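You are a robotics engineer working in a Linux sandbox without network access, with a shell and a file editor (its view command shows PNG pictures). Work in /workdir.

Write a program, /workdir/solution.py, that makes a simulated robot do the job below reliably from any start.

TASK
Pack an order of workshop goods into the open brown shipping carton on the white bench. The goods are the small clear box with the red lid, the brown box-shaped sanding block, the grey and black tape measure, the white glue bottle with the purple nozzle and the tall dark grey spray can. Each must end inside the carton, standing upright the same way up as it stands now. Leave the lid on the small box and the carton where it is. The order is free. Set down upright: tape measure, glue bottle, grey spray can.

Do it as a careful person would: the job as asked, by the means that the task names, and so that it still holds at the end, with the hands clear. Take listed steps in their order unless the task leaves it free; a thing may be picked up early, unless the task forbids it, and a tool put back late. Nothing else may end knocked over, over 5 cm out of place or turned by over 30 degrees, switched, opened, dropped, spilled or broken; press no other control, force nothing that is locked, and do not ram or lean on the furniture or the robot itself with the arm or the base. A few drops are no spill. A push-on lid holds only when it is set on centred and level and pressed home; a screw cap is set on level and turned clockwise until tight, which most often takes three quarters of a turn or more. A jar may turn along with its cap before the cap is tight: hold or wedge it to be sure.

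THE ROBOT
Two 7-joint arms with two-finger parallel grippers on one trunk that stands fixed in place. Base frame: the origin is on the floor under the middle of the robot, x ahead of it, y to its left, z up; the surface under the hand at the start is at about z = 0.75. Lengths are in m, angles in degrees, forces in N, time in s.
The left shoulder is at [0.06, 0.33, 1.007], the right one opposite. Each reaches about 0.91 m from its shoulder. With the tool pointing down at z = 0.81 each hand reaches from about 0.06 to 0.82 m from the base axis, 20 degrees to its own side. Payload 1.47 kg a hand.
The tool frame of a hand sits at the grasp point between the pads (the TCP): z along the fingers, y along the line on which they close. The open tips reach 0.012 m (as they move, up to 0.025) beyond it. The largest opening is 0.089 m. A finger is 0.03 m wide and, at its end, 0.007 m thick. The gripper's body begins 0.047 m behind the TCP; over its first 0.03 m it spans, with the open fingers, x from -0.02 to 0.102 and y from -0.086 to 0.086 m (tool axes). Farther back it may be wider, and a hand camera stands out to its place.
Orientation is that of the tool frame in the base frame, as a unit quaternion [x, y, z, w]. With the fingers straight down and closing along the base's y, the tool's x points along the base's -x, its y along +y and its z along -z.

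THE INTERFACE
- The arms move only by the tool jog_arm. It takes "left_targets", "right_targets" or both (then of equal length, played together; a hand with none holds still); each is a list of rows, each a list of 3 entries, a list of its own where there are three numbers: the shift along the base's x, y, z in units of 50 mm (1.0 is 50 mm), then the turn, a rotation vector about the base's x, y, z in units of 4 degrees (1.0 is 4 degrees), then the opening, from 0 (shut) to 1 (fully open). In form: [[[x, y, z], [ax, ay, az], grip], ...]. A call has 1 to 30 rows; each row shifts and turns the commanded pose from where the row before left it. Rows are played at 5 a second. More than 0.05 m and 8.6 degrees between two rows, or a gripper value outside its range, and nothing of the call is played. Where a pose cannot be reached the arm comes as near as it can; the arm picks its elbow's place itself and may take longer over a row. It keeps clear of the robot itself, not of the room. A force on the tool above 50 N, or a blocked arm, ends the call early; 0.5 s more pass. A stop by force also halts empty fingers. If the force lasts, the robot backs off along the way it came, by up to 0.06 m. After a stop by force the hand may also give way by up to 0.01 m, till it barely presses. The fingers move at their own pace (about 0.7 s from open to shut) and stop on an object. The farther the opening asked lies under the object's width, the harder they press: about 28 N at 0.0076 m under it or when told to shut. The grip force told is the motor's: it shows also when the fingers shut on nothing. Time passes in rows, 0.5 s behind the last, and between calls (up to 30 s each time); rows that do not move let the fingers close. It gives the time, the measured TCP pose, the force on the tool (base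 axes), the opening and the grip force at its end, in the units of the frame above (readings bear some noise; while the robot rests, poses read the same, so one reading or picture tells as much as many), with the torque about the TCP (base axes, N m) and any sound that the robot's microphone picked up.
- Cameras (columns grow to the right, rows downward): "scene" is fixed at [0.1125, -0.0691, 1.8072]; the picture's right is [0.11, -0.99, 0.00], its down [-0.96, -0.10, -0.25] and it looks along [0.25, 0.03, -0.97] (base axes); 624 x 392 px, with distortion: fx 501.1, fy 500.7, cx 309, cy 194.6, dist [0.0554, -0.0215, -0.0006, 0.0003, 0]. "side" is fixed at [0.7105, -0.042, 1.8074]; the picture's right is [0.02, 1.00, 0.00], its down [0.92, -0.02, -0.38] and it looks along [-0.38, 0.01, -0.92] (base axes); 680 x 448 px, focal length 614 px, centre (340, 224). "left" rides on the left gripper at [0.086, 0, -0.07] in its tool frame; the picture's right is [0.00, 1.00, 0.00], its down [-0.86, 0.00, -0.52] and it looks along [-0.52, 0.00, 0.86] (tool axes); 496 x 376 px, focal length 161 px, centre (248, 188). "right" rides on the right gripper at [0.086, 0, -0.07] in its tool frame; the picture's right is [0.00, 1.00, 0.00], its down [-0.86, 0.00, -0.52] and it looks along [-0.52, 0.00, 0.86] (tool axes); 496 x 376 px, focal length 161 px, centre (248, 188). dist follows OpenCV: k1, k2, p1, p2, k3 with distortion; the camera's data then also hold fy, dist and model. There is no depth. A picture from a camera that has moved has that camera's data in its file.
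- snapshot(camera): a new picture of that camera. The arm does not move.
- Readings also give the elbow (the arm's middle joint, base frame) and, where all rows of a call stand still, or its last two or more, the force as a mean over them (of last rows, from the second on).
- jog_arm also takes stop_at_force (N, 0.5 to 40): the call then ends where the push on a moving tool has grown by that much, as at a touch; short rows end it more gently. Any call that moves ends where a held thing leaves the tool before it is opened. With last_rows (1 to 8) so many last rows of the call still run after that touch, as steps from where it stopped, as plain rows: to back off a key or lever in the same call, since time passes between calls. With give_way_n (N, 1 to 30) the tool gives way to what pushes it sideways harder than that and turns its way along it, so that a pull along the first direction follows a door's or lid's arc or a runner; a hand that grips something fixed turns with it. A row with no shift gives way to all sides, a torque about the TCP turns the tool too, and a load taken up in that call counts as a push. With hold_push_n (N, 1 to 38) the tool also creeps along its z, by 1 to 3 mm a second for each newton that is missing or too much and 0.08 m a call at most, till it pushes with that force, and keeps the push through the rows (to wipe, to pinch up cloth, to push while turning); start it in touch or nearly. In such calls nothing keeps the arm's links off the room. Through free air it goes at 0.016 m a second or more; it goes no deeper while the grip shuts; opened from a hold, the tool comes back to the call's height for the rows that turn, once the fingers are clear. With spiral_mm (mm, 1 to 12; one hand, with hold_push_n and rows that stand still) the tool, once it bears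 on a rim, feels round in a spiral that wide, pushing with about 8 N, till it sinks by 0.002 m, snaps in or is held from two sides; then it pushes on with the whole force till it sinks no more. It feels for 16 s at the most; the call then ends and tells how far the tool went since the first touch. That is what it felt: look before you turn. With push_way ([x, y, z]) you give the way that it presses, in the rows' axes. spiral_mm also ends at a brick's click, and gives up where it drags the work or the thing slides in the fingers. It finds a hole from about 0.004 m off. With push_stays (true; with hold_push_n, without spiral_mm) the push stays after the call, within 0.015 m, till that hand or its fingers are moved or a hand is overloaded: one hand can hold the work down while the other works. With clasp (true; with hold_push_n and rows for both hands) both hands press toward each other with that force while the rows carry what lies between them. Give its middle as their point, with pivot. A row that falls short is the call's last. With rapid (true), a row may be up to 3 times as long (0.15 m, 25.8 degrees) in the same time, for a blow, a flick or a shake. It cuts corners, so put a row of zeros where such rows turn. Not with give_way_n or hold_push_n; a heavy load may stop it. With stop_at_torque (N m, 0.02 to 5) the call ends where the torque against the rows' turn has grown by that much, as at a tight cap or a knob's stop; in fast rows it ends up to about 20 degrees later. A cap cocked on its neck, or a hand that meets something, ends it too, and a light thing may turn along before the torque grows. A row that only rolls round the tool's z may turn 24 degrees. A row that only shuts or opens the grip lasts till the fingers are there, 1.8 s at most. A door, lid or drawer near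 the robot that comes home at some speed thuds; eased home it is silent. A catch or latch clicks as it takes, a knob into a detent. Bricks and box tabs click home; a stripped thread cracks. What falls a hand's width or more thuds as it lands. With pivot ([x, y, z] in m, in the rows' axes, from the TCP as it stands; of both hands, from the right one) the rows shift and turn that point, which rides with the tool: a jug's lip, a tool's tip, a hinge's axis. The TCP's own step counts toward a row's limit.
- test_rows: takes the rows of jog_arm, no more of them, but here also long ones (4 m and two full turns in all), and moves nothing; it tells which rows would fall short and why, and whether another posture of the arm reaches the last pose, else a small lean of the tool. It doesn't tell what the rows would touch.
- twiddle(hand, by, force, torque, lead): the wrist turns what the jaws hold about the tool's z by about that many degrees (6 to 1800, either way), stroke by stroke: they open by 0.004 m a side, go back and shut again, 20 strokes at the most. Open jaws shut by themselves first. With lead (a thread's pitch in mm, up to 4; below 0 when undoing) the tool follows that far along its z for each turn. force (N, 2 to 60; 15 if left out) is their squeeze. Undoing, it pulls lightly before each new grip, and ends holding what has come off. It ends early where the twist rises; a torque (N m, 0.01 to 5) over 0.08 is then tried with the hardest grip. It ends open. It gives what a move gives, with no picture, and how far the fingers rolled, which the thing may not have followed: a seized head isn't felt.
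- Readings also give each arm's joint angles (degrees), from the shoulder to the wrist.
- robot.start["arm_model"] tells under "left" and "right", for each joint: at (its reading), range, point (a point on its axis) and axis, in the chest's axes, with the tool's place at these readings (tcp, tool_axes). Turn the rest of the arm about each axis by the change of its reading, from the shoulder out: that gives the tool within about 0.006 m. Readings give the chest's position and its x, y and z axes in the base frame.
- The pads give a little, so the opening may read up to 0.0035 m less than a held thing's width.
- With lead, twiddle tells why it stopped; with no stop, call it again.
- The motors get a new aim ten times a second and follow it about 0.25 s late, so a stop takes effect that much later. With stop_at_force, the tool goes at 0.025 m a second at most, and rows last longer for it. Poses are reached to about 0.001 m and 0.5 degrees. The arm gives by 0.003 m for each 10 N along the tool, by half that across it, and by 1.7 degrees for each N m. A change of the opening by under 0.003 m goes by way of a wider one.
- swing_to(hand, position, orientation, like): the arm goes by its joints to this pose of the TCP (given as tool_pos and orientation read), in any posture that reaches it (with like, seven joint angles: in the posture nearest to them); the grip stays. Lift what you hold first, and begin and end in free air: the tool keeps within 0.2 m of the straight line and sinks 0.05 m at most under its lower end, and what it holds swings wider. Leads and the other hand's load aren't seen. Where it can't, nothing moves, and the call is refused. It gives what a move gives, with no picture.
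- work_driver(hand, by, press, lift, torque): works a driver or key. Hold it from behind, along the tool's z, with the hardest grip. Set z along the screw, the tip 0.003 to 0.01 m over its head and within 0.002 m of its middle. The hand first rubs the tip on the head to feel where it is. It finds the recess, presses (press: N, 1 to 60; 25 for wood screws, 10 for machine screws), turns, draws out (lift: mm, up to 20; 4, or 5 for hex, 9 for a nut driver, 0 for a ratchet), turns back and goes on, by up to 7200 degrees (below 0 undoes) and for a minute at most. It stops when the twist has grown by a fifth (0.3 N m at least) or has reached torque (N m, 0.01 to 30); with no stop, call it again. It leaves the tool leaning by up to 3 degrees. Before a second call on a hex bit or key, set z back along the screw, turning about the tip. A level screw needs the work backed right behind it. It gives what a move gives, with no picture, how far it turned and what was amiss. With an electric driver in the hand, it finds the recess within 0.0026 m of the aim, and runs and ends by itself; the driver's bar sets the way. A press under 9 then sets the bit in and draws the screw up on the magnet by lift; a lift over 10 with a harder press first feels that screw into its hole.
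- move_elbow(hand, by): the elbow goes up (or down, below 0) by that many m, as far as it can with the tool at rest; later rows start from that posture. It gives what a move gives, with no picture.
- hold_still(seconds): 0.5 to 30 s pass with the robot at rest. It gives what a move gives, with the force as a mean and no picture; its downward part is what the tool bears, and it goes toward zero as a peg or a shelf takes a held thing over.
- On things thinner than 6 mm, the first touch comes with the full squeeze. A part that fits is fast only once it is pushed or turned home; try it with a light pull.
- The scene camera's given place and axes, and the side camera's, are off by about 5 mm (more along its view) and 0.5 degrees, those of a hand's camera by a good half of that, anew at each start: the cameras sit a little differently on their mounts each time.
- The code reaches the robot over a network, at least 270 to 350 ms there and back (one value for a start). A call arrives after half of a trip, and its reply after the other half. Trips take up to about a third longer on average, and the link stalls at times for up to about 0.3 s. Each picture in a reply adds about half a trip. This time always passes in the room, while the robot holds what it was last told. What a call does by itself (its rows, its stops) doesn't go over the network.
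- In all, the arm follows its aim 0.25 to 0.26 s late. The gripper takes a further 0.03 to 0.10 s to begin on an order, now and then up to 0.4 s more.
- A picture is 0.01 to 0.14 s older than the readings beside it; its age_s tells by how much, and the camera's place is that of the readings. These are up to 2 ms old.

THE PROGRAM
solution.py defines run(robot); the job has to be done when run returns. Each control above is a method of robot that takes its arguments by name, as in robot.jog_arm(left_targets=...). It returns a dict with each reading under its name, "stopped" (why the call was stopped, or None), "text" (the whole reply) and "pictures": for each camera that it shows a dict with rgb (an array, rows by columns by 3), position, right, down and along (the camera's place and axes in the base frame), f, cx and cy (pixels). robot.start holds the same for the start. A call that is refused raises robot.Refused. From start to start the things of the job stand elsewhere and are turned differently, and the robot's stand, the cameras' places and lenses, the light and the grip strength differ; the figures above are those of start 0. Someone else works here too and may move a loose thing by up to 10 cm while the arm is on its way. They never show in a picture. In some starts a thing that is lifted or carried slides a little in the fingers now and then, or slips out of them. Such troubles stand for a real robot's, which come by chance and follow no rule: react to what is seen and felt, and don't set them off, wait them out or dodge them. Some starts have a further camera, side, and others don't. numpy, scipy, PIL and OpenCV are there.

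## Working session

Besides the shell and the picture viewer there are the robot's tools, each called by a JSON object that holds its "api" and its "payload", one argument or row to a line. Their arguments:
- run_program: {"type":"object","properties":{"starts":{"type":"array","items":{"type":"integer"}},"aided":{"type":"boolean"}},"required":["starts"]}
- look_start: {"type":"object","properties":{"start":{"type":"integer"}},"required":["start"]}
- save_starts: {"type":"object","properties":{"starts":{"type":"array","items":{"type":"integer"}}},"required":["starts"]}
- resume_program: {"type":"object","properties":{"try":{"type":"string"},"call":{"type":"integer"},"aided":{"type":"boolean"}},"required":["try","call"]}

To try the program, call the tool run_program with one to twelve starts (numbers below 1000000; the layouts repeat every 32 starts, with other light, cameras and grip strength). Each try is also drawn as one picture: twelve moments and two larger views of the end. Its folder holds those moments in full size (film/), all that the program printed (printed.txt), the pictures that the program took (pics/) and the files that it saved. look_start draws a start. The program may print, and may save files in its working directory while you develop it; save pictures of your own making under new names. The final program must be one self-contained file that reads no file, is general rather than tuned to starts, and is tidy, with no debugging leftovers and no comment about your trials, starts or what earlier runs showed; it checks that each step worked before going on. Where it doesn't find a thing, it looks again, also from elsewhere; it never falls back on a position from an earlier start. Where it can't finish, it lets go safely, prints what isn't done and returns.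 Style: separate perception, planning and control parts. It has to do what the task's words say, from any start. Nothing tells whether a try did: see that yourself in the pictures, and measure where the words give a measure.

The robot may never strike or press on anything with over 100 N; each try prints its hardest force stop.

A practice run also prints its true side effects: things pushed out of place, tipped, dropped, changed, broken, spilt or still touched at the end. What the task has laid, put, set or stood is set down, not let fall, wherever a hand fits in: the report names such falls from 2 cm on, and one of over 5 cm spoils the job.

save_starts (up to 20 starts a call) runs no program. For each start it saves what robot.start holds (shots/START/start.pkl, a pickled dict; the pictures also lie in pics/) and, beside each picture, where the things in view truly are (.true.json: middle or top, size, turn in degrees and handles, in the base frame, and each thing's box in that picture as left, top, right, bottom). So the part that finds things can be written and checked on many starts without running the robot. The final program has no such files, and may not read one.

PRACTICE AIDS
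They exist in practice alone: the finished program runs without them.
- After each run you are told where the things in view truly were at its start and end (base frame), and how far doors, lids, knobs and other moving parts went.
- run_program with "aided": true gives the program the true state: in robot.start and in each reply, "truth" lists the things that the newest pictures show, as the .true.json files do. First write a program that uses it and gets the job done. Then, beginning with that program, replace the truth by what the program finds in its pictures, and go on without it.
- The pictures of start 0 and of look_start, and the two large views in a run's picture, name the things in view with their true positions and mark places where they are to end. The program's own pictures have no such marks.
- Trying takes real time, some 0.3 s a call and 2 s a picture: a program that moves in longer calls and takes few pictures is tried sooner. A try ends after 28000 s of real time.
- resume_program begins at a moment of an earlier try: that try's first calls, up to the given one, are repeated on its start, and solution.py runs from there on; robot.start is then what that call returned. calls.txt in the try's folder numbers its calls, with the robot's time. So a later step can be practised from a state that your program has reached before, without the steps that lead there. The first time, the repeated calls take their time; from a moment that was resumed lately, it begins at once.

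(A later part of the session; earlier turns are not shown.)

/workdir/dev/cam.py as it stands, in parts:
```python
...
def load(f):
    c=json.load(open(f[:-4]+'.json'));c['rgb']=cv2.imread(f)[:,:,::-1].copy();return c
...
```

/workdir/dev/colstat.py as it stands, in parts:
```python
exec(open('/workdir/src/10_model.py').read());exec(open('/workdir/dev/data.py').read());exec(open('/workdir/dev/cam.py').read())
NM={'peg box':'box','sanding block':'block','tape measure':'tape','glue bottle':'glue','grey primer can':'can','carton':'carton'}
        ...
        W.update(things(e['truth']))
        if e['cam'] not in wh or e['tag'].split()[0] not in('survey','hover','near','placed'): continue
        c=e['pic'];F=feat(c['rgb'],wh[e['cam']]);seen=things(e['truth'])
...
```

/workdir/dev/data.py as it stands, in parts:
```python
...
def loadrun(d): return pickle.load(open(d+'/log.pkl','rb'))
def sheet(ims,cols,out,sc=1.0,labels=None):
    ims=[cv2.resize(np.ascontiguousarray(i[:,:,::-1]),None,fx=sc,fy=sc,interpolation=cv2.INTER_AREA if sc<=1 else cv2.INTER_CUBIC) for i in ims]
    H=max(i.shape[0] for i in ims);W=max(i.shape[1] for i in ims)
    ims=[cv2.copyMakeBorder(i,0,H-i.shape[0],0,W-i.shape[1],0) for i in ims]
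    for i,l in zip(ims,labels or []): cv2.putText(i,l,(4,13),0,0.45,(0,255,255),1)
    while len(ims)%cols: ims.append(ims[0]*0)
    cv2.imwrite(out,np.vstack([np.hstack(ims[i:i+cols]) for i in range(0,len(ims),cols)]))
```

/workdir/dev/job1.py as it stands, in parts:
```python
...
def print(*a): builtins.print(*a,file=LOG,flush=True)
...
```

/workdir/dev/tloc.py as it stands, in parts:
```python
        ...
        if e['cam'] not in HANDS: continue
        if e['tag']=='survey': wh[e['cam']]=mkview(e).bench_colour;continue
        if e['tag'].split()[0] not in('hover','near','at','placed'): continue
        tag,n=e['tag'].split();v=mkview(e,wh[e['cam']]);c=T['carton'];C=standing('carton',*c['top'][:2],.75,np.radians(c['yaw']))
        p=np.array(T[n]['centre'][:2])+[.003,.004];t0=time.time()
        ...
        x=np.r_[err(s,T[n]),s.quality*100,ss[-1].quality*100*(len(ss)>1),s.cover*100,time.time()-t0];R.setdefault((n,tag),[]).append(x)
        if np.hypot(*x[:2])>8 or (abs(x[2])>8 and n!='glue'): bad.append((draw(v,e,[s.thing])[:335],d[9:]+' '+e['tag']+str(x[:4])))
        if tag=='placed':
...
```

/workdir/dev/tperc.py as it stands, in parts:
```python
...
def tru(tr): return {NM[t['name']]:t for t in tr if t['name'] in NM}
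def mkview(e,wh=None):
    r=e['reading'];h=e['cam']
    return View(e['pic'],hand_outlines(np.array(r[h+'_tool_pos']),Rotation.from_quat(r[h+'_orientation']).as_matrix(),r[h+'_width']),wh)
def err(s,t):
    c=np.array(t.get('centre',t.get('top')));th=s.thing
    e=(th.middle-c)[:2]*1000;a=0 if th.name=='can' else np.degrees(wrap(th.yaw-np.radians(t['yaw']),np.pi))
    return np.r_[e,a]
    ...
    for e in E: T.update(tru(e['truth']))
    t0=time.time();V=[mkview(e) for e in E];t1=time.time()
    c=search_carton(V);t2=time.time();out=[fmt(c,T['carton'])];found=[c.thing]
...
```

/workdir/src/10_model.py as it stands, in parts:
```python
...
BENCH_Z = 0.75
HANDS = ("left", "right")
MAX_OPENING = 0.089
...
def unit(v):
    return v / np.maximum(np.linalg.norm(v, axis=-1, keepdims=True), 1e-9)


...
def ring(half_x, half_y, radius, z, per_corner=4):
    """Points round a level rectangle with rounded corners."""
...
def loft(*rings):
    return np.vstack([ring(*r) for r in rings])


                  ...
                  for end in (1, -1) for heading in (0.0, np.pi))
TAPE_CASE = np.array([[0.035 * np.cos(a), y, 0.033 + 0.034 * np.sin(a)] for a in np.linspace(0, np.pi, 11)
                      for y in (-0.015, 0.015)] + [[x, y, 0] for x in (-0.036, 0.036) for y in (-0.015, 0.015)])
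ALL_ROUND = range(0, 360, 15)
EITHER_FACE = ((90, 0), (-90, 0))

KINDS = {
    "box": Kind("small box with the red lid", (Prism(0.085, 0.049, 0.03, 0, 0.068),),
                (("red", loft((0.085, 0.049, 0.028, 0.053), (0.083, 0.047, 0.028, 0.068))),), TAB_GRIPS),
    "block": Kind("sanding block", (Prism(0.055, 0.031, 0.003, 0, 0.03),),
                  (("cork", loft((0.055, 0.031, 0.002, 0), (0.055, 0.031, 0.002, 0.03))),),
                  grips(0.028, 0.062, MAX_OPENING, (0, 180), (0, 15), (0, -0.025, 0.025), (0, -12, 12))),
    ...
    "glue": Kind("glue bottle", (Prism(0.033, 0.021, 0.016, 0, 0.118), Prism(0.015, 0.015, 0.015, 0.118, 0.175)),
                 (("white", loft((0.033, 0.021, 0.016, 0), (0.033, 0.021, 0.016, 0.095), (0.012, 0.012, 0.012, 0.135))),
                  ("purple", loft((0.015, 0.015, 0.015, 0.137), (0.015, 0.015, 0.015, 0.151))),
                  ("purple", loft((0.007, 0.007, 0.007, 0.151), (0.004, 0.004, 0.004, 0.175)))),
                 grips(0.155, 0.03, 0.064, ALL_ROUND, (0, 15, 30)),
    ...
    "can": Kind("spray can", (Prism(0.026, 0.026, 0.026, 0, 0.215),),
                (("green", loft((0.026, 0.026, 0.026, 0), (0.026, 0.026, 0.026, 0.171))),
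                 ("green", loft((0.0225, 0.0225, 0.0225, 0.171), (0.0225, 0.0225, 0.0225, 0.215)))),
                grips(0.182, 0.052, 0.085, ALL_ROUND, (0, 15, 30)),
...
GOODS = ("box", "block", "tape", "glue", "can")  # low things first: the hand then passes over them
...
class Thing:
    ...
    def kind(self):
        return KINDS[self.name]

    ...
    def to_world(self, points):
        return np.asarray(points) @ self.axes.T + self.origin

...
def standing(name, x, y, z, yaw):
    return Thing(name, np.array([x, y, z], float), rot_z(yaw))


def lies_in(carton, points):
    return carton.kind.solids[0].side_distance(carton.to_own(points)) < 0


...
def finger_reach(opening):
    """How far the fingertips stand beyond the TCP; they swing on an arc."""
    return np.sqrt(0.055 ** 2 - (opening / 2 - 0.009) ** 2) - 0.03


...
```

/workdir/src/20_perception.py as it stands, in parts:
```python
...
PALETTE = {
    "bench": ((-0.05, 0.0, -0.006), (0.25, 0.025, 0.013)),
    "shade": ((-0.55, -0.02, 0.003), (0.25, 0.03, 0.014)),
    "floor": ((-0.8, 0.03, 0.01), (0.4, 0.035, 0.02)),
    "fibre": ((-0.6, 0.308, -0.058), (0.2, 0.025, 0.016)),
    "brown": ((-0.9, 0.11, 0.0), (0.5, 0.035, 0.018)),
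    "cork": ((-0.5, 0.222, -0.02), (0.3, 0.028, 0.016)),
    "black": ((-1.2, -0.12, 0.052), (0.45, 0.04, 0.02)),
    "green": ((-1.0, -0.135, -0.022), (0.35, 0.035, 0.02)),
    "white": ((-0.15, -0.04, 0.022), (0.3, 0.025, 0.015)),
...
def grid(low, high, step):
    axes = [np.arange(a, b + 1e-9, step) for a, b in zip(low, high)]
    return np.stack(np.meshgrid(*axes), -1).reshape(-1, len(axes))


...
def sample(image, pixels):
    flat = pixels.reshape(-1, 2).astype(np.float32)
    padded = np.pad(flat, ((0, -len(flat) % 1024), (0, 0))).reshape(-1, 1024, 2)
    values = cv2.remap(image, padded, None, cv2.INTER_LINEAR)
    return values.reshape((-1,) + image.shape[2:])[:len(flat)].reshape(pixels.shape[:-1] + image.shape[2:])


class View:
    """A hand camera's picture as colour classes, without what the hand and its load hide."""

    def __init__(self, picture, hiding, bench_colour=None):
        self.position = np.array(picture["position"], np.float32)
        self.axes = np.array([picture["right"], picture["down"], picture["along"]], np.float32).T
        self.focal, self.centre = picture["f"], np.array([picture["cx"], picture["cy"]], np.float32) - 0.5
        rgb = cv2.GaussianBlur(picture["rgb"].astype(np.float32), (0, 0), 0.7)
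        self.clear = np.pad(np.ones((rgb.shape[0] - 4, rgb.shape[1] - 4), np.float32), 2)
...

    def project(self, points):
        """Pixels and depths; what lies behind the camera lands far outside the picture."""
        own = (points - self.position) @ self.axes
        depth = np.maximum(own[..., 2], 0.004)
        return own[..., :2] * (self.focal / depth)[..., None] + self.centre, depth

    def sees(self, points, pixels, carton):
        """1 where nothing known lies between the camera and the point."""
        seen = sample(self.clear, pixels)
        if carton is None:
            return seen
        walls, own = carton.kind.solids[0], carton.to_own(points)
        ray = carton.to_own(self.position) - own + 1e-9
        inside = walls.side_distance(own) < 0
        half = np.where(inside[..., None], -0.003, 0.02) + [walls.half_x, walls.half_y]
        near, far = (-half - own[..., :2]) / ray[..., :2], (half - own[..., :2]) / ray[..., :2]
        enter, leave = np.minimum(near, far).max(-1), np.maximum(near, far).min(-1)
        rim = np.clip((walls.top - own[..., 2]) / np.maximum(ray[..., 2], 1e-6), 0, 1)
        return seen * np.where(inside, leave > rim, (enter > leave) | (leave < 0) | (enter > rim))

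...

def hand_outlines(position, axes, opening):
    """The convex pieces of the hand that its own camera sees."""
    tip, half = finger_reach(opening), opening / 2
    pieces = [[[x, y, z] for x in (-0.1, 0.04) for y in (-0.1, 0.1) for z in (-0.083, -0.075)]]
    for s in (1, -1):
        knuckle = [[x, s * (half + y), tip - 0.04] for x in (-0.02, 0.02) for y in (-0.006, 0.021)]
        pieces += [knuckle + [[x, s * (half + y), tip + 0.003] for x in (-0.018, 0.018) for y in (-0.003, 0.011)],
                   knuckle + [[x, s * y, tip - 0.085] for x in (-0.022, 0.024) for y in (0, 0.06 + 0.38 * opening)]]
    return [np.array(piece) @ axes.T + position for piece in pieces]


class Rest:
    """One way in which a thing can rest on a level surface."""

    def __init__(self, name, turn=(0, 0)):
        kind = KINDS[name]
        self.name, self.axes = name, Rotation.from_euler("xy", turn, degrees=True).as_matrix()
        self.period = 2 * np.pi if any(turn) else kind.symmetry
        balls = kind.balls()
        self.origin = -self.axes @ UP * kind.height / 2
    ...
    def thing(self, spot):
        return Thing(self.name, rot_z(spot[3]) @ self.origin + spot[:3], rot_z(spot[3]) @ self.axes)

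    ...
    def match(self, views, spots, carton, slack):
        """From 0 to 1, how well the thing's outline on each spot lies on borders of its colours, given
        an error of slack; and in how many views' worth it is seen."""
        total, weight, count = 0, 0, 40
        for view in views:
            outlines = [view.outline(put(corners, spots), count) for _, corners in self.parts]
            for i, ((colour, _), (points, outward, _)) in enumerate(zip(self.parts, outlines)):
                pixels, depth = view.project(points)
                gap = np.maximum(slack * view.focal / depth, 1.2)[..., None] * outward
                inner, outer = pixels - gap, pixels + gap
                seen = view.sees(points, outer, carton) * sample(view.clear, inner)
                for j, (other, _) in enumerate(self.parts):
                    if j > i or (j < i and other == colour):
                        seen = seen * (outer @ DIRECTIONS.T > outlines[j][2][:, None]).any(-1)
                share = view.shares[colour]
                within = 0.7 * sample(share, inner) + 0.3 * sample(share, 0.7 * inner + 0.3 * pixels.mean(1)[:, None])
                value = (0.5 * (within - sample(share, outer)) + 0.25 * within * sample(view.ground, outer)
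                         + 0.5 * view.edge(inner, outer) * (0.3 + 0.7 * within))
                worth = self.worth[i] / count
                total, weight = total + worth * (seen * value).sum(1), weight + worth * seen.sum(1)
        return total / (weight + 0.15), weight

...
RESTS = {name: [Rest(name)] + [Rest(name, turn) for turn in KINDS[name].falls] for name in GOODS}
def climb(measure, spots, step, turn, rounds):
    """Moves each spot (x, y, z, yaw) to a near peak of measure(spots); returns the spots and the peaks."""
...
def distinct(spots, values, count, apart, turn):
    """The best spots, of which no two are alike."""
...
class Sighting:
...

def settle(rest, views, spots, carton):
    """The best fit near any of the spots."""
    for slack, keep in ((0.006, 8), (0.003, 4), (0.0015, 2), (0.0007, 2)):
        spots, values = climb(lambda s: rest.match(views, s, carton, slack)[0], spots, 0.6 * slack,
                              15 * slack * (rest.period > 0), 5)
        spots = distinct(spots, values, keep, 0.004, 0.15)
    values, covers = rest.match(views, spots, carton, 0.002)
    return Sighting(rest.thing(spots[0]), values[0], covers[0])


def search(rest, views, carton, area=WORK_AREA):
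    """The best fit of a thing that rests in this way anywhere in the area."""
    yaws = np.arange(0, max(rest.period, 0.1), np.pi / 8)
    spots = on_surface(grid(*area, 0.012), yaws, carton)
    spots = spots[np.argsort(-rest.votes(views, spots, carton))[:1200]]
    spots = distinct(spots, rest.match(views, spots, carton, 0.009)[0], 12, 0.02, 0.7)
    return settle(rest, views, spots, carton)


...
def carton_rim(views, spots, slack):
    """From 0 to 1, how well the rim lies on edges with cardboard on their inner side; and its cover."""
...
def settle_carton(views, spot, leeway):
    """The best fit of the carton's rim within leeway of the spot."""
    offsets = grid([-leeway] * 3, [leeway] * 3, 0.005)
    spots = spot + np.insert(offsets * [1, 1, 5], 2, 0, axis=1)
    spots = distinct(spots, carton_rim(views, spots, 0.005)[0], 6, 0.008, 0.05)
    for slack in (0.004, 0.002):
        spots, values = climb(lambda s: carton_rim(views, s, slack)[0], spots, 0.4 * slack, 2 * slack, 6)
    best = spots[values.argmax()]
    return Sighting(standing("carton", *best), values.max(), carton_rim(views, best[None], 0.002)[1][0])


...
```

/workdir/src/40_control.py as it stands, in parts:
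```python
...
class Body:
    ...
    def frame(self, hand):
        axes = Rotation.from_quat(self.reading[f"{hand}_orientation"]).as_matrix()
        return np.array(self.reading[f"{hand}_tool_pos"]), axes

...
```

View /workdir/tmp/g.png

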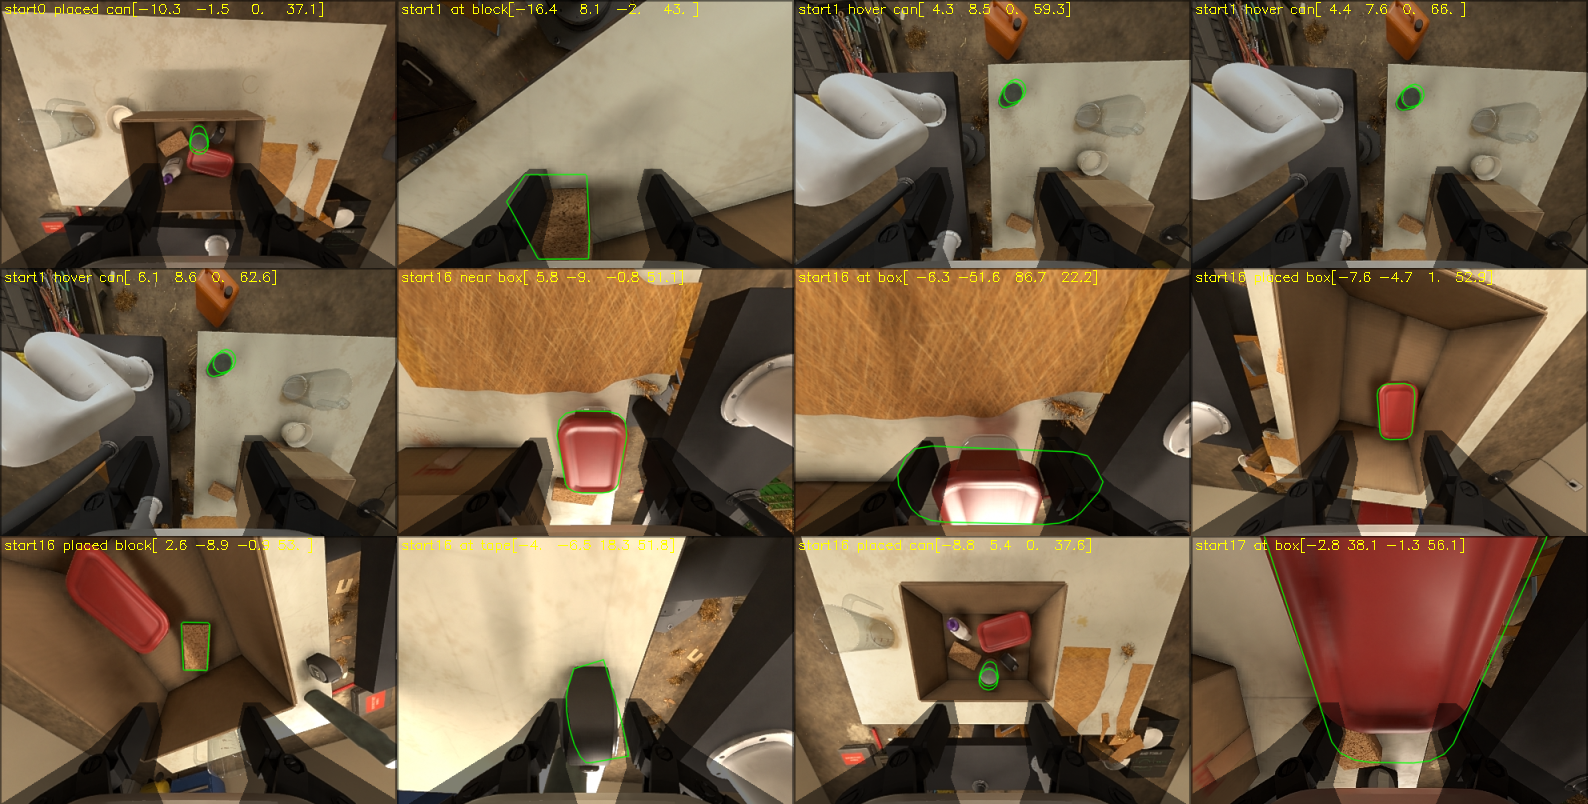

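```bash
cd /workdir; python3 - <<'EOF'
__name__='x';exec(open('/workdir/dev/tperc.py').read())
ims=[]
for d in sorted(glob.glob('runs/01[12]_*')):
    for e in loadrun(d)['log']:
        if e['cam'] in HANDS and e['reading'][e['cam']+'_width']>0.088 and e['tag'] in('hover box','near box','near block'):
            ims.append(e['pic']['rgb'].astype(float));last=e
r=last['reading'];v=mkview(last);R=Rotation.from_quat(r['right_orientation']).as_matrix();p=np.array(r['right_tool_pos'])
np.set_printoptions(precision=4);print((v.position-p)@R,R.T@v.axes)
out=[]
for im in(np.median(ims,0),ims[5]):
    im=cv2.resize((255*(im[195:345,110:386]/255)**.6).astype(np.uint8),None,fx=5,fy=5,interpolation=cv2.INTER_CUBIC)
    for s in(1,-1):
        P=np.array([[x,s*y,z] for x,y,z in[(-.015,.0445,-.025),(-.015,.0445,.012),(.015,.0445,.012),(.015,.0515,.012),(.015,.0515,-.025),(.015,.0445,-.025)]])
        u=(v.project(P@R.T+p)[0]+.5-[110,195])*5
        cv2.polylines(im,[u.astype(np.int32)],True,(0,255,0),1)
    out.append(im)
sheet(out,1,'tmp/g.png',0.8)
EOF
```

```text
[ 0.0862 -0.001  -0.0697] [[ 0.     -0.8566 -0.5159]
 [ 1.      0.0006 -0.0012]
 [ 0.0014 -0.516   0.8566]]
```

View /workdir/tmp/g.png

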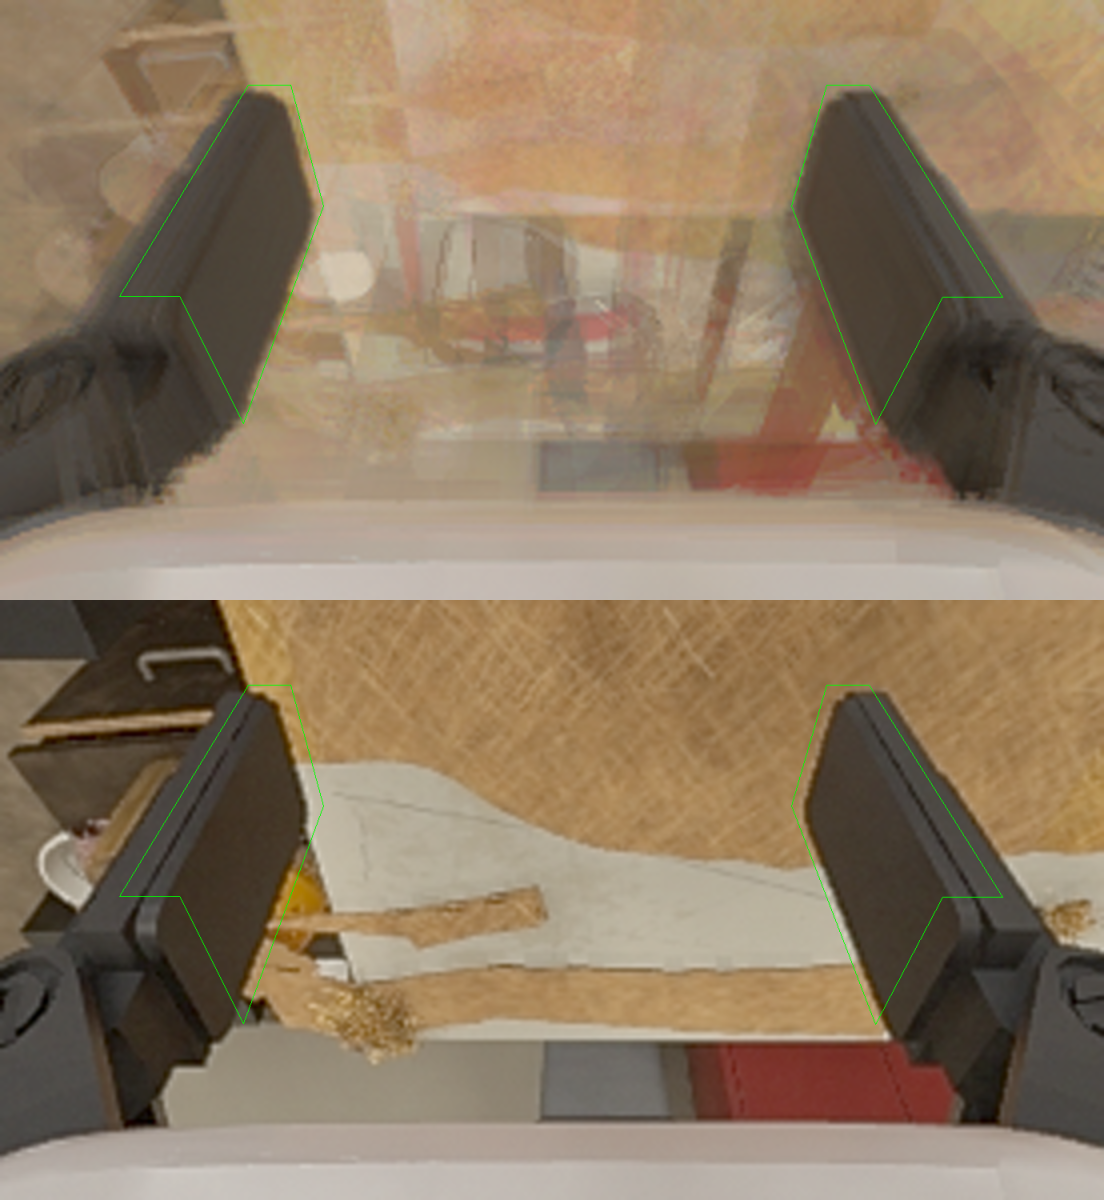

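```bash
cd /workdir; python3 - <<'EOF'
s=open('src/20_perception.py').read()
a=s.index('class View:');b=s.index('    def project(self, points):')
s=s[:a]+'''class HandCamera:
    """What is learnt about one hand's camera from pictures of the bench taken with open fingers."""
    PLACE = np.array([0.086, 0.0, -0.07])
    AXES = np.array([[0, 1, 0], [-0.8566, 0, -0.516], [-0.516, 0, 0.8566]]).T

    def __init__(self, pictures):
        self.bench_colour = self.measure_bench(pictures)
        self.offset = self.measure_offset(pictures)

    @staticmethod
    def measure_bench(pictures):
        """The bench top's colour: it is the larger and brighter part of the work area."""
        points, colours = grid((0.3, -0.4, BENCH_Z), (0.8, 0.4, BENCH_Z), 0.015), []
        for picture in pictures:
            axes = np.array([picture["right"], picture["down"], picture["along"]]).T
            pixels = to_pixels(picture, (points - picture["position"]) @ axes)[0]
            above_fingers = (pixels > 0).all(1) & (pixels < [2 * picture["cx"] - 1, picture["cy"] + 20]).all(1)
            colours.append(sample(smoothed(picture), pixels[above_fingers]))
        colours = np.vstack(colours)
        colours = colours[colours[:, 2] >= np.percentile(colours[:, 2], 55)]
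        unclipped = colours[colours.max(1) <= max(244, np.percentile(colours.max(1), 15))]
        return np.float32(np.median(unclipped / unclipped[:, 2:], axis=0) * np.median(colours[:, 2]))

    @classmethod
    def measure_offset(cls, pictures):
        """How far the camera sits off its stated place, in its own axes: the pads' edges show it."""
        half, tip = MAX_OPENING / 2, 0.0115
        edges = [((-0.015, half, -0.022), (-0.015, half, 0.008), 10), ((-0.011, half, tip), (0.011, half, tip), 10),
                 ((0.014, half + 0.002, tip), (0.014, half + 0.005, tip), 5),
                 ((0.015, half + 0.0068, 0.008), (0.015, half + 0.0068, -0.003), 6)]
        points, outward = [], []
        for s in (1, -1):
            for first, last, count in edges:
                line = (np.linspace(first, last, count) * [1, s, 1] - cls.PLACE) @ cls.AXES
                along = unit(np.diff(to_pixels(pictures[0], line)[0][[0, -1]], axis=0)[0])
                points.append(line)
                outward += [s * along[::-1] * [1, -1]] * count
        points, outward = np.vstack(points), np.array(outward)
        levels = [np.log(smoothed(picture).mean(-1) + 6) for picture in pictures]
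        best = np.zeros(3)
        for leeway, step, gap in ((0.009, 0.001, 1.5), (0.001, 0.00025, 1.0)):
            offsets = best + grid([-leeway] * 3, [leeway] * 3, step)
            pixels = to_pixels(pictures[0], points - offsets[:, None])[0]
            steps = [sample(level, pixels + gap * outward) - sample(level, pixels - gap * outward) for level in levels]
            best = offsets[np.tanh(np.abs(steps) / 0.8).mean((0, 2)).argmax()]
        return best


class View:
    """A hand camera's picture as colour classes, without what the hand and its load hide."""

    def __init__(self, picture, camera, opening, held=None):
        self.picture = picture
        self.axes = np.array([picture["right"], picture["down"], picture["along"]], np.float32).T
        self.position = np.float32(picture["position"] + self.axes @ camera.offset)
        rgb = smoothed(picture)
        self.clear = np.pad(np.ones((rgb.shape[0] - 4, rgb.shape[1] - 4), np.float32), 2)
        for corners in hand_outlines(opening, held):
            pixels = to_pixels(picture, (corners - camera.PLACE) @ camera.AXES - camera.offset)[0]
            cv2.fillConvexPoly(self.clear, cv2.convexHull(pixels.round().astype(np.int32)), 0)
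        red, green, blue = np.moveaxis(np.log((rgb + 6) / (camera.bench_colour + 6)), -1, 0)
        bright = (red + green + blue) / 3
        self.shades = np.dstack([bright, (red - blue) / 2 + 0.11 * bright, (red + blue) / 2 - green - 0.02 * bright])
        odds = {name: (1 + (((self.shades - np.float32(usual)) / np.float32(spread)) ** 2).sum(-1) / 5) ** -4
                / np.prod(spread, dtype=np.float32) for name, (usual, spread) in PALETTE.items()}
        total = sum(odds.values()) + 0.3
        self.shares = {name: np.float32(value / total) for name, value in odds.items()}
        self.ground = sum(self.shares[name] for name in ("bench", "shade", "brown", "fibre"))

'''+s[b:]
a=s.index('    def project(self, points):');b=s.index('    def sees(')
s=s[:a]+'''    def project(self, points):
        return to_pixels(self.picture, (points - self.position) @ self.axes)

'''+s[b:]
a=s.index('def hand_outlines(');b=s.index('class Rest:')
s=s[:a]+s[b:]
s=s.replace('class HandCamera:','''def smoothed(picture):
    return cv2.GaussianBlur(picture["rgb"].astype(np.float32), (0, 0), 0.7)


def to_pixels(picture, points):
    """Pixels, and pixels to the metre there, for points in the camera's axes; those behind it land far outside."""
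    scale = picture["f"] / np.maximum(points[..., 2], 0.004)
    return points[..., :2] * scale[..., None] + np.float32([picture["cx"] - 0.5, picture["cy"] - 0.5]), scale


def hand_outlines(opening, held):
    """The convex pieces of the hand and its load that its own camera sees, in the tool frame."""
    tip, half = finger_reach(opening), opening / 2
    pieces = [[[x, y, z] for x in (-0.1, 0.04) for y in (-0.1, 0.1) for z in (-0.083, -0.076)]]
    for s in (1, -1):
        knuckle = [[x, s * (half + y), tip - 0.045] for x in (-0.017, 0.017) for y in (-0.002, 0.017)]
        pieces += [knuckle + [[x, s * (half + y), tip + 0.001] for x in (-0.016, 0.016) for y in (-0.0015, 0.009)],
                   knuckle + [[x, s * y, tip - 0.085] for x in (-0.02, 0.024) for y in (0.01, 0.06 + 0.38 * opening)]]
    if held is not None:
        pieces += [held.to_world(loft(*[(s.half_x + 0.008, s.half_y + 0.008, s.radius, z)
                                        for z in (s.bottom - 0.02, s.top + 0.005)])) for s in held.kind.solids]
    return [np.array(piece) for piece in pieces]


class HandCamera:''')
s=s.replace("pixels, depth = view.project(points)\n                gap = np.maximum(slack * view.focal / depth, 1.2)","pixels, scale = view.project(points)\n                gap = np.maximum(slack * scale, 1.2)")
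open('src/20_perception.py','w').write(s)
s=open('src/10_model.py').read()
s=s.replace("np.vstack([ring(*r) for r in rings])","np.vstack([ring(*r, per_corner=6) for r in rings])")
open('src/10_model.py','w').write(s)
s=open('dev/tperc.py').read()
a=s.index('def mkview');b=s.index('def err(')
s=s[:a]+'''def mkcams(L):
    C={}
    for h in HANDS:
        P=[e['pic'] for e in L if e['cam']==h and e['tag']=='survey']
        if P:
            C[h]=HandCamera(P)
            if len(P)==1: C[h].offset=HandCamera.measure_offset(P+[e['pic'] for e in L if e['cam']==h and e['tag']=='hover box'])
    return C
def mkview(e,C): return View(e['pic'],C[e['cam']],e['reading'][e['cam']+'_width'])
'''+s[b:]
s=s.replace("V=[mkview(e) for e in E]","C=mkcams(L);V=[mkview(e,C) for e in E]")
open('dev/tperc.py','w').write(s)
s=open('dev/tloc.py').read()
s=s.replace("wh={}","wh=mkcams(L);print(d,wh['right'].offset*1000,HandCamera.measure_offset([e['pic'] for e in L if e['cam']=='right' and e['tag'] in('hover block','near block')])*1000 if any(e['tag']=='near block' for e in L) else '')").replace("wh[e['cam']]=mkview(e).bench_colour;","").replace("mkview(e,wh[e['cam']])","mkview(e,wh)").replace("'near','at','placed'","'near','placed'").replace(">8 or (abs(x[2])>8",">5 or (abs(x[2])>8")
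open('dev/tloc.py','w').write(s)
EOF
python3 dev/tloc.py '01[12]_*'
```

```text
runs/011_start0 [-1.  -0.   3.5] [-1.  -0.   2.7]
runs/012_start1 [-0.8  0.5  5.7] [-0.8  0.5  5.2]
runs/012_start11 [ 2.  -1.5  4. ] 
runs/012_start16 [3.  2.2 5.7] [3.  2.2 5.2]
runs/012_start17 [-1.  -0.   0.2] [-1.  -0.3  0.7]
runs/012_start22 [-0.5  0.7  3.5] [-0.5  0.7  3.2]
runs/012_start28 [-1.5 -0.3  3.7] 
runs/012_start5 [ 1.7 -3.3 -3.3] [ 1.5 -3.5 -3.5]
runs/012_start9 [-2.3 -0.8  2.5] [-2.3 -0.8  2. ]
block  hover   9 pos med 3.5 max 5.7 yaw med 0.3 max 0.8 q min 55 med 58 alt max 0 margin 55 cover 100 t 0.10
block  near    8 pos med 4.1 max 10.0 yaw med 0.3 max 0.9 q min 49 med 53 alt max 0 margin 49 cover 100 t 0.10
block  placed  6 pos med 3.9 max 7.6 yaw med 1.0 max 4.5 q min 43 med 49 alt max 0 margin 43 cover 100 t 0.10
box    hover   9 pos med 1.8 max 5.0 yaw med 0.6 max 3.9 q min 55 med 59 alt max 0 margin 55 cover 100 t 0.10
box    near    9 pos med 2.4 max 7.6 yaw med 0.0 max 1.3 q min 58 med 68 alt max 0 margin 58 cover 67 t 0.11
box    placed  7 pos med 4.7 max 7.1 yaw med 1.3 max 2.6 q min 52 med 54 alt max 0 margin 52 cover 85 t 0.10
can    hover   6 pos med 5.5 max 7.5 yaw med 0.0 max 0.0 q min 59 med 62 alt max 21 margin 38 cover 71 t 0.27
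can    near    6 pos med 3.0 max 7.4 yaw med 0.0 max 0.0 q min 51 med 58 alt max 24 margin 30 cover 73 t 0.28
can    placed  4 pos med 12.1 max 12.9 yaw med 0.0 max 0.0 q min 33 med 45 alt max 27 margin 7 cover 72 t 0.27
carton block   6 pos med 1.7 max 3.8 yaw med 0.4 max 0.6 q min 40 med 46 alt max 0 margin 40 cover 41 t 0.00
carton box     7 pos med 2.3 max 5.7 yaw med 0.5 max 1.5 q min 41 med 45 alt max 0 margin 41 cover 47 t 0.00
carton can     4 pos med 4.2 max 4.6 yaw med 0.1 max 0.6 q min 42 med 43 alt max 0 margin 42 cover 61 t 0.00
carton glue    4 pos med 3.8 max 3.8 yaw med 0.5 max 0.8 q min 33 med 39 alt max 0 margin 33 cover 53 t 0.00
carton tape    5 pos med 2.0 max 3.2 yaw med 0.4 max 0.9 q min 36 med 40 alt max 0 margin 36 cover 38 t 0.00
glue   hover   5 pos med 0.9 max 2.6 yaw med 5.2 max 9.3 q min 42 med 54 alt max 27 margin 18 cover 78 t 0.61
glue   near    5 pos med 1.3 max 2.2 yaw med 0.7 max 14.3 q min 50 med 55 alt max 23 margin 29 cover 68 t 0.61
glue   placed  4 pos med 2.5 max 4.0 yaw med 4.0 max 15.7 q min 34 med 41 alt max 37 margin 7 cover 78 t 0.60
tape   hover   7 pos med 3.4 max 4.9 yaw med 3.2 max 5.4 q min 48 med 51 alt max 38 margin 9 cover 100 t 0.17
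tape   near    7 pos med 4.1 max 177.4 yaw med 2.1 max 8.7 q min 50 med 53 alt max 53 margin 1 cover 48 t 0.19
tape   placed  5 pos med 4.6 max 7.0 yaw med 6.3 max 9.4 q min 44 med 45 alt max 38 margin 6 cover 100 t 0.18
24
```

```bash
cd /workdir; cat > dev/tbias.py <<'EOF'
__name__='x';exec(open('/workdir/dev/tperc.py').read())
R={}
for d in sorted(sum((glob.glob('runs/'+a) for a in sys.argv[1:]),[])):
    D=loadrun(d);L=D['log'];T=tru(D['start']['truth']);wh=mkcams(L);o=[]
    for e in L:
        T.update(tru(e['truth']))
        if e['cam']!='right' or e['tag'].split()[0] not in('hover','near','placed'): continue
        tag,n=e['tag'].split();v=mkview(e,wh);c=T['carton'];C=standing('carton',*c['top'][:2],.75,np.radians(c['yaw']))
        p=np.array(T[n]['centre'][:2])+[.003,.004]
        s=search(RESTS[n][0],[v],C,np.array([p-.03,p+.03]));x=err(s,T[n]);r=v.axes[:2,0]
        x=np.array([x[:2]@[-r[1],r[0]],x[:2]@r]);R.setdefault((n,tag),[]).append(x)
        if tag!='placed': o.append('%s%s(%.0f,%.0f)'%(n[:2],tag[0],*x))
    print(d[9:],wh['right'].offset*1000,*o)
for k in sorted(R): print(k,np.mean(R[k],0),np.std(R[k],0))
EOF
python3 dev/tbias.py '01[12]_*'; python3 - <<'EOF'
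__name__='x';exec(open('/workdir/dev/tperc.py').read())
O=[]
for f in sorted(glob.glob('shots/*/start.pkl')):
    st=pickle.load(open(f,'rb'))
    for h in HANDS: O.append(HandCamera.measure_offset([st['pictures'][h]])*1000)
O=np.array(O);print(np.median(O,0),O.mean(0),O.std(0),abs(O).max(0))
ims=[]
for d,tags in(('012_start1',('near block','near tape','placed can')),('012_start22',('near block','near tape','near box'))):
    D=loadrun('runs/'+d);L=D['log'];wh=mkcams(L)
    for tag in tags:
        e=[e for e in L if e['tag']==tag][0];n=tag.split()[1];t=tru(e['truth'])[n];v=mkview(e,wh);c=t['centre']
        th=standing(n,c[0],c[1],c[2]-KINDS[n].height/2+(0.004 if n=='box' else 0),np.radians(t['yaw']))
        u=v.project(th.middle)[0].astype(int);w=65 if n!='box' else 130;u=np.clip(u,w,[496-w,376-w]);k=195/w
        im=cv2.resize(e['pic']['rgb'][u[1]-w:u[1]+w,u[0]-w:u[0]+w],None,fx=k,fy=k,interpolation=cv2.INTER_CUBIC)
        for _,c in th.kind.parts: cv2.polylines(im,[cv2.convexHull(((v.project(th.to_world(c))[0]+.5-u+w)*k).round().astype(np.int32))],True,(0,255,0),1)
        ims.append(im)
sheet(ims,3,'tmp/g.png')
EOF
```

```text
start0 [-1.  -0.   3.5] boh(-2,1) bon(-2,0) blh(-5,-2) bln(-6,-8) blh(-5,-1) blh(-6,-1) bln(-5,1) tah(-4,-0) tan(-0,0) glh(-1,-0) gln(0,-1) cah(-4,1) can(-7,0)
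start1 [-0.8  0.5  5.7] boh(1,0) bon(-1,0) blh(-2,-0) bln(-2,1) tah(-4,0) tan(1,3) glh(2,-1) gln(1,-1) cah(7,3) can(-1,-1) cah(5,4) can(-2,-1) cah(6,5) can(-2,-1)
start11 [ 2.  -1.5  4. ] boh(-2,3) bon(-1,3)
start16 [3.  2.2 5.7] boh(2,-2) bon(8,-1) blh(-5,-1) bln(-3,1) tah(-1,-2) tan(0,-0) glh(-0,0) gln(0,1) cah(4,2) can(-4,1)
start17 [-1.  -0.   0.2] boh(-0,-1) bon(-1,-1) blh(-4,0) bln(-3,2) tah(-3,2) tan(-4,0)
start22 [-0.5  0.7  3.5] boh(-2,-1) bon(-1,-1) blh(-3,0) bln(-3,2) tah(4,1) tan(2,-3) glh(1,0) gln(2,-0) cah(5,2) can(-5,-0)
start28 [-1.5 -0.3  3.7] boh(-0,-2) bon(-2,1)
start5 [ 1.7 -3.3 -3.3] boh(0,-2) bon(7,-1) blh(3,-2) bln(-3,-4) tah(4,1) tan(2,3)
start9 [-2.3 -0.8  2.5] boh(-1,-0) bon(-2,-0) blh(-3,-0) bln(-4,-2) tah(1,2) tan(3,-2) glh(0,0) gln(1,-1)
('block', 'hover') [-3.4 -0.8] [2.4 0.9]
('block', 'near') [-3.6 -0.8] [1.2 3.4]
('block', 'placed') [-2.5 -0.2] [2.9 3.2]
('box', 'hover') [-0.5 -0.4] [1.2 1.6]
('box', 'near') [0.5 0.1] [3.8 1.2]
('box', 'placed') [-2.7 -3.3] [2.8 0.9]
('can', 'hover') [3.8 2.9] [3.5 1.2]
('can', 'near') [-3.7 -0.4] [1.9 0.6]
('can', 'placed') [-9.8 -1.1] [2.5 1.2]
('glue', 'hover') [ 0.5 -0.1] [1.1 0.5]
('glue', 'near') [ 1.  -0.5] [0.8 0.6]
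('glue', 'placed') [-2.  -0.5] [1.4 1.1]
('tape', 'hover') [-0.5  0.5] [3.2 1.4]
('tape', 'near') [ 0.6 -0. ] [1.9 2.2]
('tape', 'placed') [-2.1  1.2] [3.2 4.6]
[-0.5 -0.   1.7] [-0.1  0.1  1.5] [1.9 1.6 3.2] [5.  3.5 9.2]
```

View /workdir/tmp/g.png

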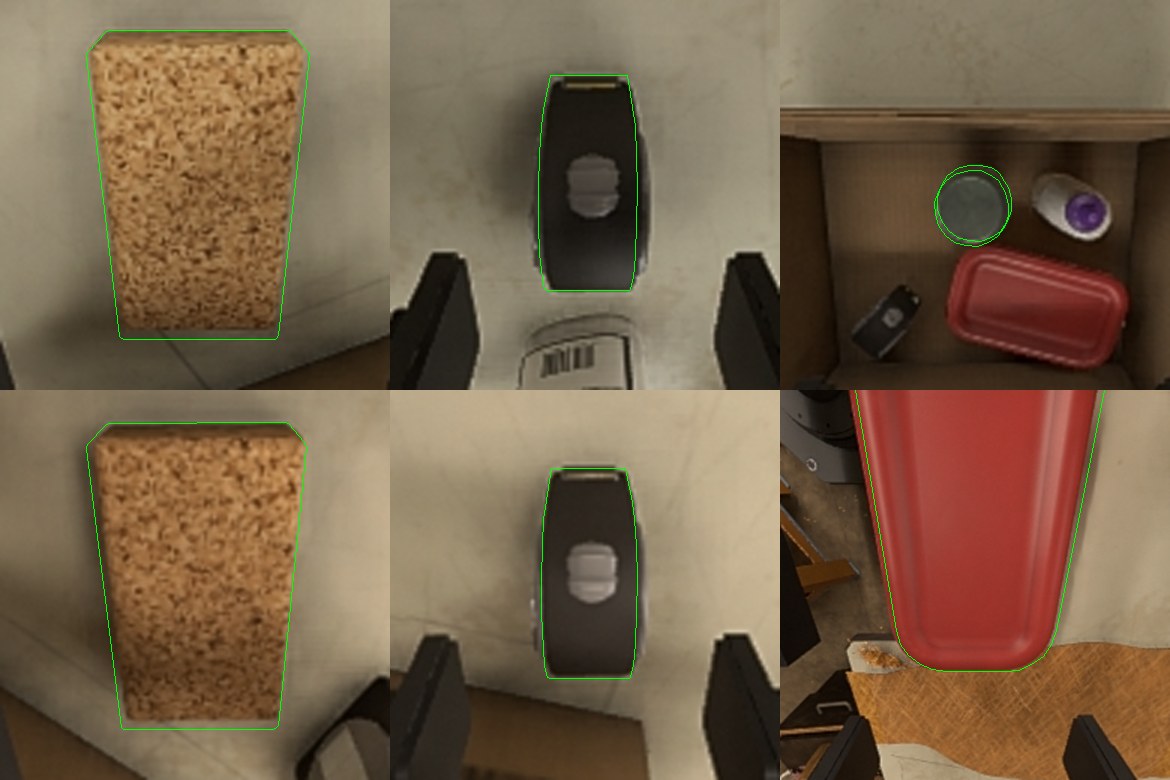

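```bash
cd /workdir; sed -i 's/half, tip = MAX_OPENING \/ 2, 0.0115/half, tip = 0.045, 0.0115/; s/"green": ((-1.0, -0.135, -0.022), (0.35, 0.035, 0.02))/"green": ((-1.1, -0.135, -0.02), (0.45, 0.04, 0.02))/; s/"cork": ((-0.5, 0.222, -0.02), (0.3, 0.028, 0.016))/"cork": ((-0.6, 0.215, -0.018), (0.4, 0.03, 0.016))/' src/20_perception.py
cat > dev/tshape.py <<'EOF'
__name__='x';exec(open('/workdir/dev/tperc.py').read())
S={n:[] for n in GOODS}
for d in sorted(glob.glob('runs/01[12]_*')):
    D=loadrun(d);L=D['log'];T=tru(D['start']['truth']);wh=mkcams(L)
    for e in L:
        T.update(tru(e['truth']))
        if e['cam']!='right' or e['tag'].split()[0] not in('hover','near'): continue
        v=mkview(e,wh);c=T['carton'];C=standing('carton',*c['top'][:2],.75,np.radians(c['yaw']))
        for n,t in tru(e['truth']).items():
            if n in GOODS and t['tilt']<3 and t['centre'][2]<.9:
                sp=np.array([[*t['centre'][:2],.75,np.radians(t['yaw'])]])
                if not lies_in(C,sp[0,:3]) and np.linalg.norm(v.position-t['centre'])<.36 and RESTS[n][0].match([v],sp,C,.002)[1]>.6: S[n].append((v,sp,C))
def tape(p): return np.array([[p[0]*np.cos(a),y,p[1]+p[2]*np.sin(a)] for a in np.linspace(0,np.pi,11) for y in(-p[3],p[3])]+[[x,y,0] for x in(-p[4],p[4]) for y in(-p[5],p[5])]+[[p[6]*np.cos(a),y,.036+p[6]*np.sin(a)] for a in np.arange(8)*np.pi/4 for y in(-p[7],p[7])])
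M={'box':([.085,.049,.028,.053,.064,.003],lambda p:[('red',loft((p[0],p[1],p[2],p[3]),(p[0],p[1],p[2],p[4]),(p[0]-p[5],p[1]-p[5],p[2],.068)))]),
'block':([.055,.031,.003,.002,.026,.003],lambda p:[('cork',loft((p[0],p[1],p[2],p[3]),(p[0],p[1],p[2],p[4]),(p[0]-p[5],p[1]-p[5],p[2],.03)))]),
'tape':([.035,.033,.034,.014,.036,.014,.025,.016],lambda p:[('black',tape(p))]),
'glue':([.033,.021,.016,.095,.012,.015,.137,.151],lambda p:[('white',loft((p[0],p[1],p[2],0.002),(p[0],p[1],p[2],p[3]),(p[4],p[4],p[4],.135))),('purple',loft((p[5],)*3+(p[6],),(p[5],)*3+(p[7],))),KINDS['glue'].parts[2]]),
'can':([.026,.001,.171,.0225,.215],lambda p:[('green',loft((p[0],)*3+(p[1],),(p[0],)*3+(p[2],))),('green',loft((p[3],)*3+(p[2],),(p[3],)*3+(p[4],)))])}
for n,(p,f) in M.items():
    r=RESTS[n][0];p=np.array(p)
    def sc(p):
        r.parts=f(p);return np.mean([r.match([v],sp,C,.0015)[0][0] for v,sp,C in S[n]])
    b0=b=sc(p)
    for st in(.002,.001,.001,.0005,.0005):
        for i in range(len(p)):
            for s in(st,-st):
                q=p.copy();q[i]+=s;x=sc(q)
                if x>b+3e-4: b,p=x,q;break
    print(n,len(S[n]),'%.3f %.3f'%(b0,b),p*1000)
EOF
python3 dev/tshape.py
```

```text
box 16 0.584 0.619 [85.  49.5 30.5 52.  66.5  3. ]
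block 19 0.546 0.660 [52.5 29.5  0.5  2.  27.5  3. ]
tape 21 0.413 0.551 [33.5 31.  34.  13.  33.  14.  25.  18. ]
glue 12 0.391 0.447 [ 33.   21.   18.   93.   11.   14.5 132.  146.5]
can 12 0.429 0.545 [ 24.5   2.  172.   21.5 212. ]
```

```bash
cd /workdir; python3 - <<'EOF'
s=open('src/10_model.py').read()
s=s.replace("loft((0.085, 0.049, 0.028, 0.053), (0.083, 0.047, 0.028, 0.068))","loft((0.085, 0.049, 0.03, 0.052), (0.0845, 0.0485, 0.03, 0.067))")
s=s.replace("loft((0.055, 0.031, 0.002, 0), (0.055, 0.031, 0.002, 0.03))","loft((0.0535, 0.03, 0.001, 0.002), (0.053, 0.0295, 0.001, 0.028))")
a=s.index('TAPE_CASE =');b=s.index('ALL_ROUND =')
s=s[:a]+'''TAPE_CASE = np.array(
    [[0.034 * np.cos(a), y, 0.032 + 0.034 * np.sin(a)] for a in np.linspace(0, np.pi, 11) for y in (-0.013, 0.013)]
    + [[0.025 * np.cos(a), y, 0.036 + 0.025 * np.sin(a)] for a in np.arange(8) * np.pi / 4 for y in (-0.017, 0.017)]
    + [[x, y, 0.001] for x in (-0.034, 0.034) for y in (-0.014, 0.014)])
'''+s[b:]
s=s.replace("loft((0.033, 0.021, 0.016, 0), (0.033, 0.021, 0.016, 0.095), (0.012, 0.012, 0.012, 0.135))","loft((0.033, 0.021, 0.018, 0), (0.033, 0.021, 0.018, 0.093), (0.011, 0.011, 0.011, 0.134))")
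s=s.replace("loft((0.015, 0.015, 0.015, 0.137), (0.015, 0.015, 0.015, 0.151))","loft((0.0145, 0.0145, 0.0145, 0.134), (0.0145, 0.0145, 0.0145, 0.149))").replace("(0.007, 0.007, 0.007, 0.151)","(0.007, 0.007, 0.007, 0.149)")
s=s.replace("loft((0.026, 0.026, 0.026, 0), (0.026, 0.026, 0.026, 0.171))","loft((0.025, 0.025, 0.025, 0.001), (0.025, 0.025, 0.025, 0.172))").replace("loft((0.0225, 0.0225, 0.0225, 0.171), (0.0225, 0.0225, 0.0225, 0.215))","loft((0.0215, 0.0215, 0.0215, 0.172), (0.0215, 0.0215, 0.0215, 0.213))")
open('src/10_model.py','w').write(s)
s=open('src/20_perception.py').read()
a=s.index('def settle(');b=s.index('def search(')
s=s[:a]+'''def centred(measure, spot, step, turn):
    """The middle of the peak of measure(spots) at the spot."""
    spots = spot + np.insert(grid([-2] * 3, [2] * 3, 1) * [step, step, turn], 2, 0, axis=1)
    values = measure(spots)
    return np.average(spots, axis=0, weights=np.exp((values - values.max()) / 0.015))


def settle(rest, views, spots, carton):
    """The best fit near any of the spots."""
    turns = rest.period > 0
    for slack, keep in ((0.006, 5), (0.003, 3), (0.002, 1)):
        spots, values = climb(lambda s: rest.match(views, s, carton, slack)[0], spots, 0.6 * slack, 15 * slack * turns, 5)
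        spots = distinct(spots, values, keep, 0.006, 0.2)
    spot = centred(lambda s: rest.match(views, s, carton, 0.0025)[0], spots[0], 0.0017, 0.035 * turns)
    return Sighting(rest.thing(spot), values.max(), rest.match(views, spot[None], carton, 0.002)[1][0])


'''+s[b:]
s=s.replace("    best = spots[values.argmax()]\n","    best = centred(lambda s: carton_rim(views, s, 0.003)[0], spots[values.argmax()], 0.0015, 0.008)\n")
open('src/20_perception.py','w').write(s)
EOF
python3 dev/tloc.py '01[12]_*' | tail -21
```

```text
block  hover   9 pos med 1.3 max 2.3 yaw med 0.2 max 0.8 q min 71 med 75 alt max 0 margin 71 cover 100 t 0.09
block  near    8 pos med 1.4 max 6.0 yaw med 0.4 max 0.8 q min 71 med 77 alt max 0 margin 71 cover 100 t 0.09
block  placed  6 pos med 3.0 max 4.8 yaw med 0.8 max 4.7 q min 53 med 56 alt max 0 margin 53 cover 100 t 0.08
box    hover   9 pos med 1.8 max 2.8 yaw med 0.2 max 0.6 q min 66 med 70 alt max 0 margin 66 cover 100 t 0.09
box    near    9 pos med 2.0 max 6.7 yaw med 0.5 max 1.2 q min 63 med 82 alt max 0 margin 63 cover 68 t 0.10
box    placed  7 pos med 1.8 max 2.7 yaw med 0.9 max 1.7 q min 54 med 58 alt max 0 margin 54 cover 82 t 0.09
can    hover   6 pos med 3.7 max 6.1 yaw med 0.0 max 0.0 q min 59 med 63 alt max 20 margin 39 cover 71 t 0.27
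can    near    6 pos med 1.4 max 1.9 yaw med 0.0 max 0.0 q min 54 med 65 alt max 23 margin 33 cover 72 t 0.28
can    placed  4 pos med 9.5 max 10.7 yaw med 0.0 max 0.0 q min 32 med 45 alt max 26 margin 6 cover 73 t 0.26
carton block   6 pos med 2.1 max 3.1 yaw med 0.4 max 0.9 q min 38 med 45 alt max 0 margin 38 cover 41 t 0.00
carton box     7 pos med 2.4 max 5.2 yaw med 0.7 max 1.7 q min 41 med 42 alt max 0 margin 41 cover 47 t 0.00
carton can     4 pos med 3.5 max 4.7 yaw med 0.2 max 1.0 q min 39 med 43 alt max 0 margin 39 cover 60 t 0.00
carton glue    4 pos med 4.1 max 4.6 yaw med 0.8 max 1.1 q min 32 med 38 alt max 0 margin 32 cover 53 t 0.00
carton tape    5 pos med 2.1 max 4.5 yaw med 0.5 max 0.8 q min 36 med 39 alt max 0 margin 36 cover 38 t 0.00
glue   hover   5 pos med 1.1 max 2.4 yaw med 2.9 max 10.1 q min 43 med 53 alt max 26 margin 20 cover 78 t 0.55
glue   near    5 pos med 0.9 max 1.7 yaw med 1.8 max 6.8 q min 54 med 55 alt max 23 margin 31 cover 74 t 0.58
glue   placed  4 pos med 2.4 max 3.7 yaw med 8.5 max 14.1 q min 32 med 40 alt max 37 margin 4 cover 78 t 0.56
tape   hover   7 pos med 1.2 max 2.6 yaw med 0.5 max 2.0 q min 59 med 66 alt max 41 margin 23 cover 100 t 0.17
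tape   near    7 pos med 1.3 max 2.2 yaw med 0.3 max 2.1 q min 64 med 69 alt max 53 margin 20 cover 100 t 0.18
tape   placed  5 pos med 3.1 max 6.8 yaw med 5.4 max 8.4 q min 51 med 54 alt max 41 margin 11 cover 100 t 0.18
11
```

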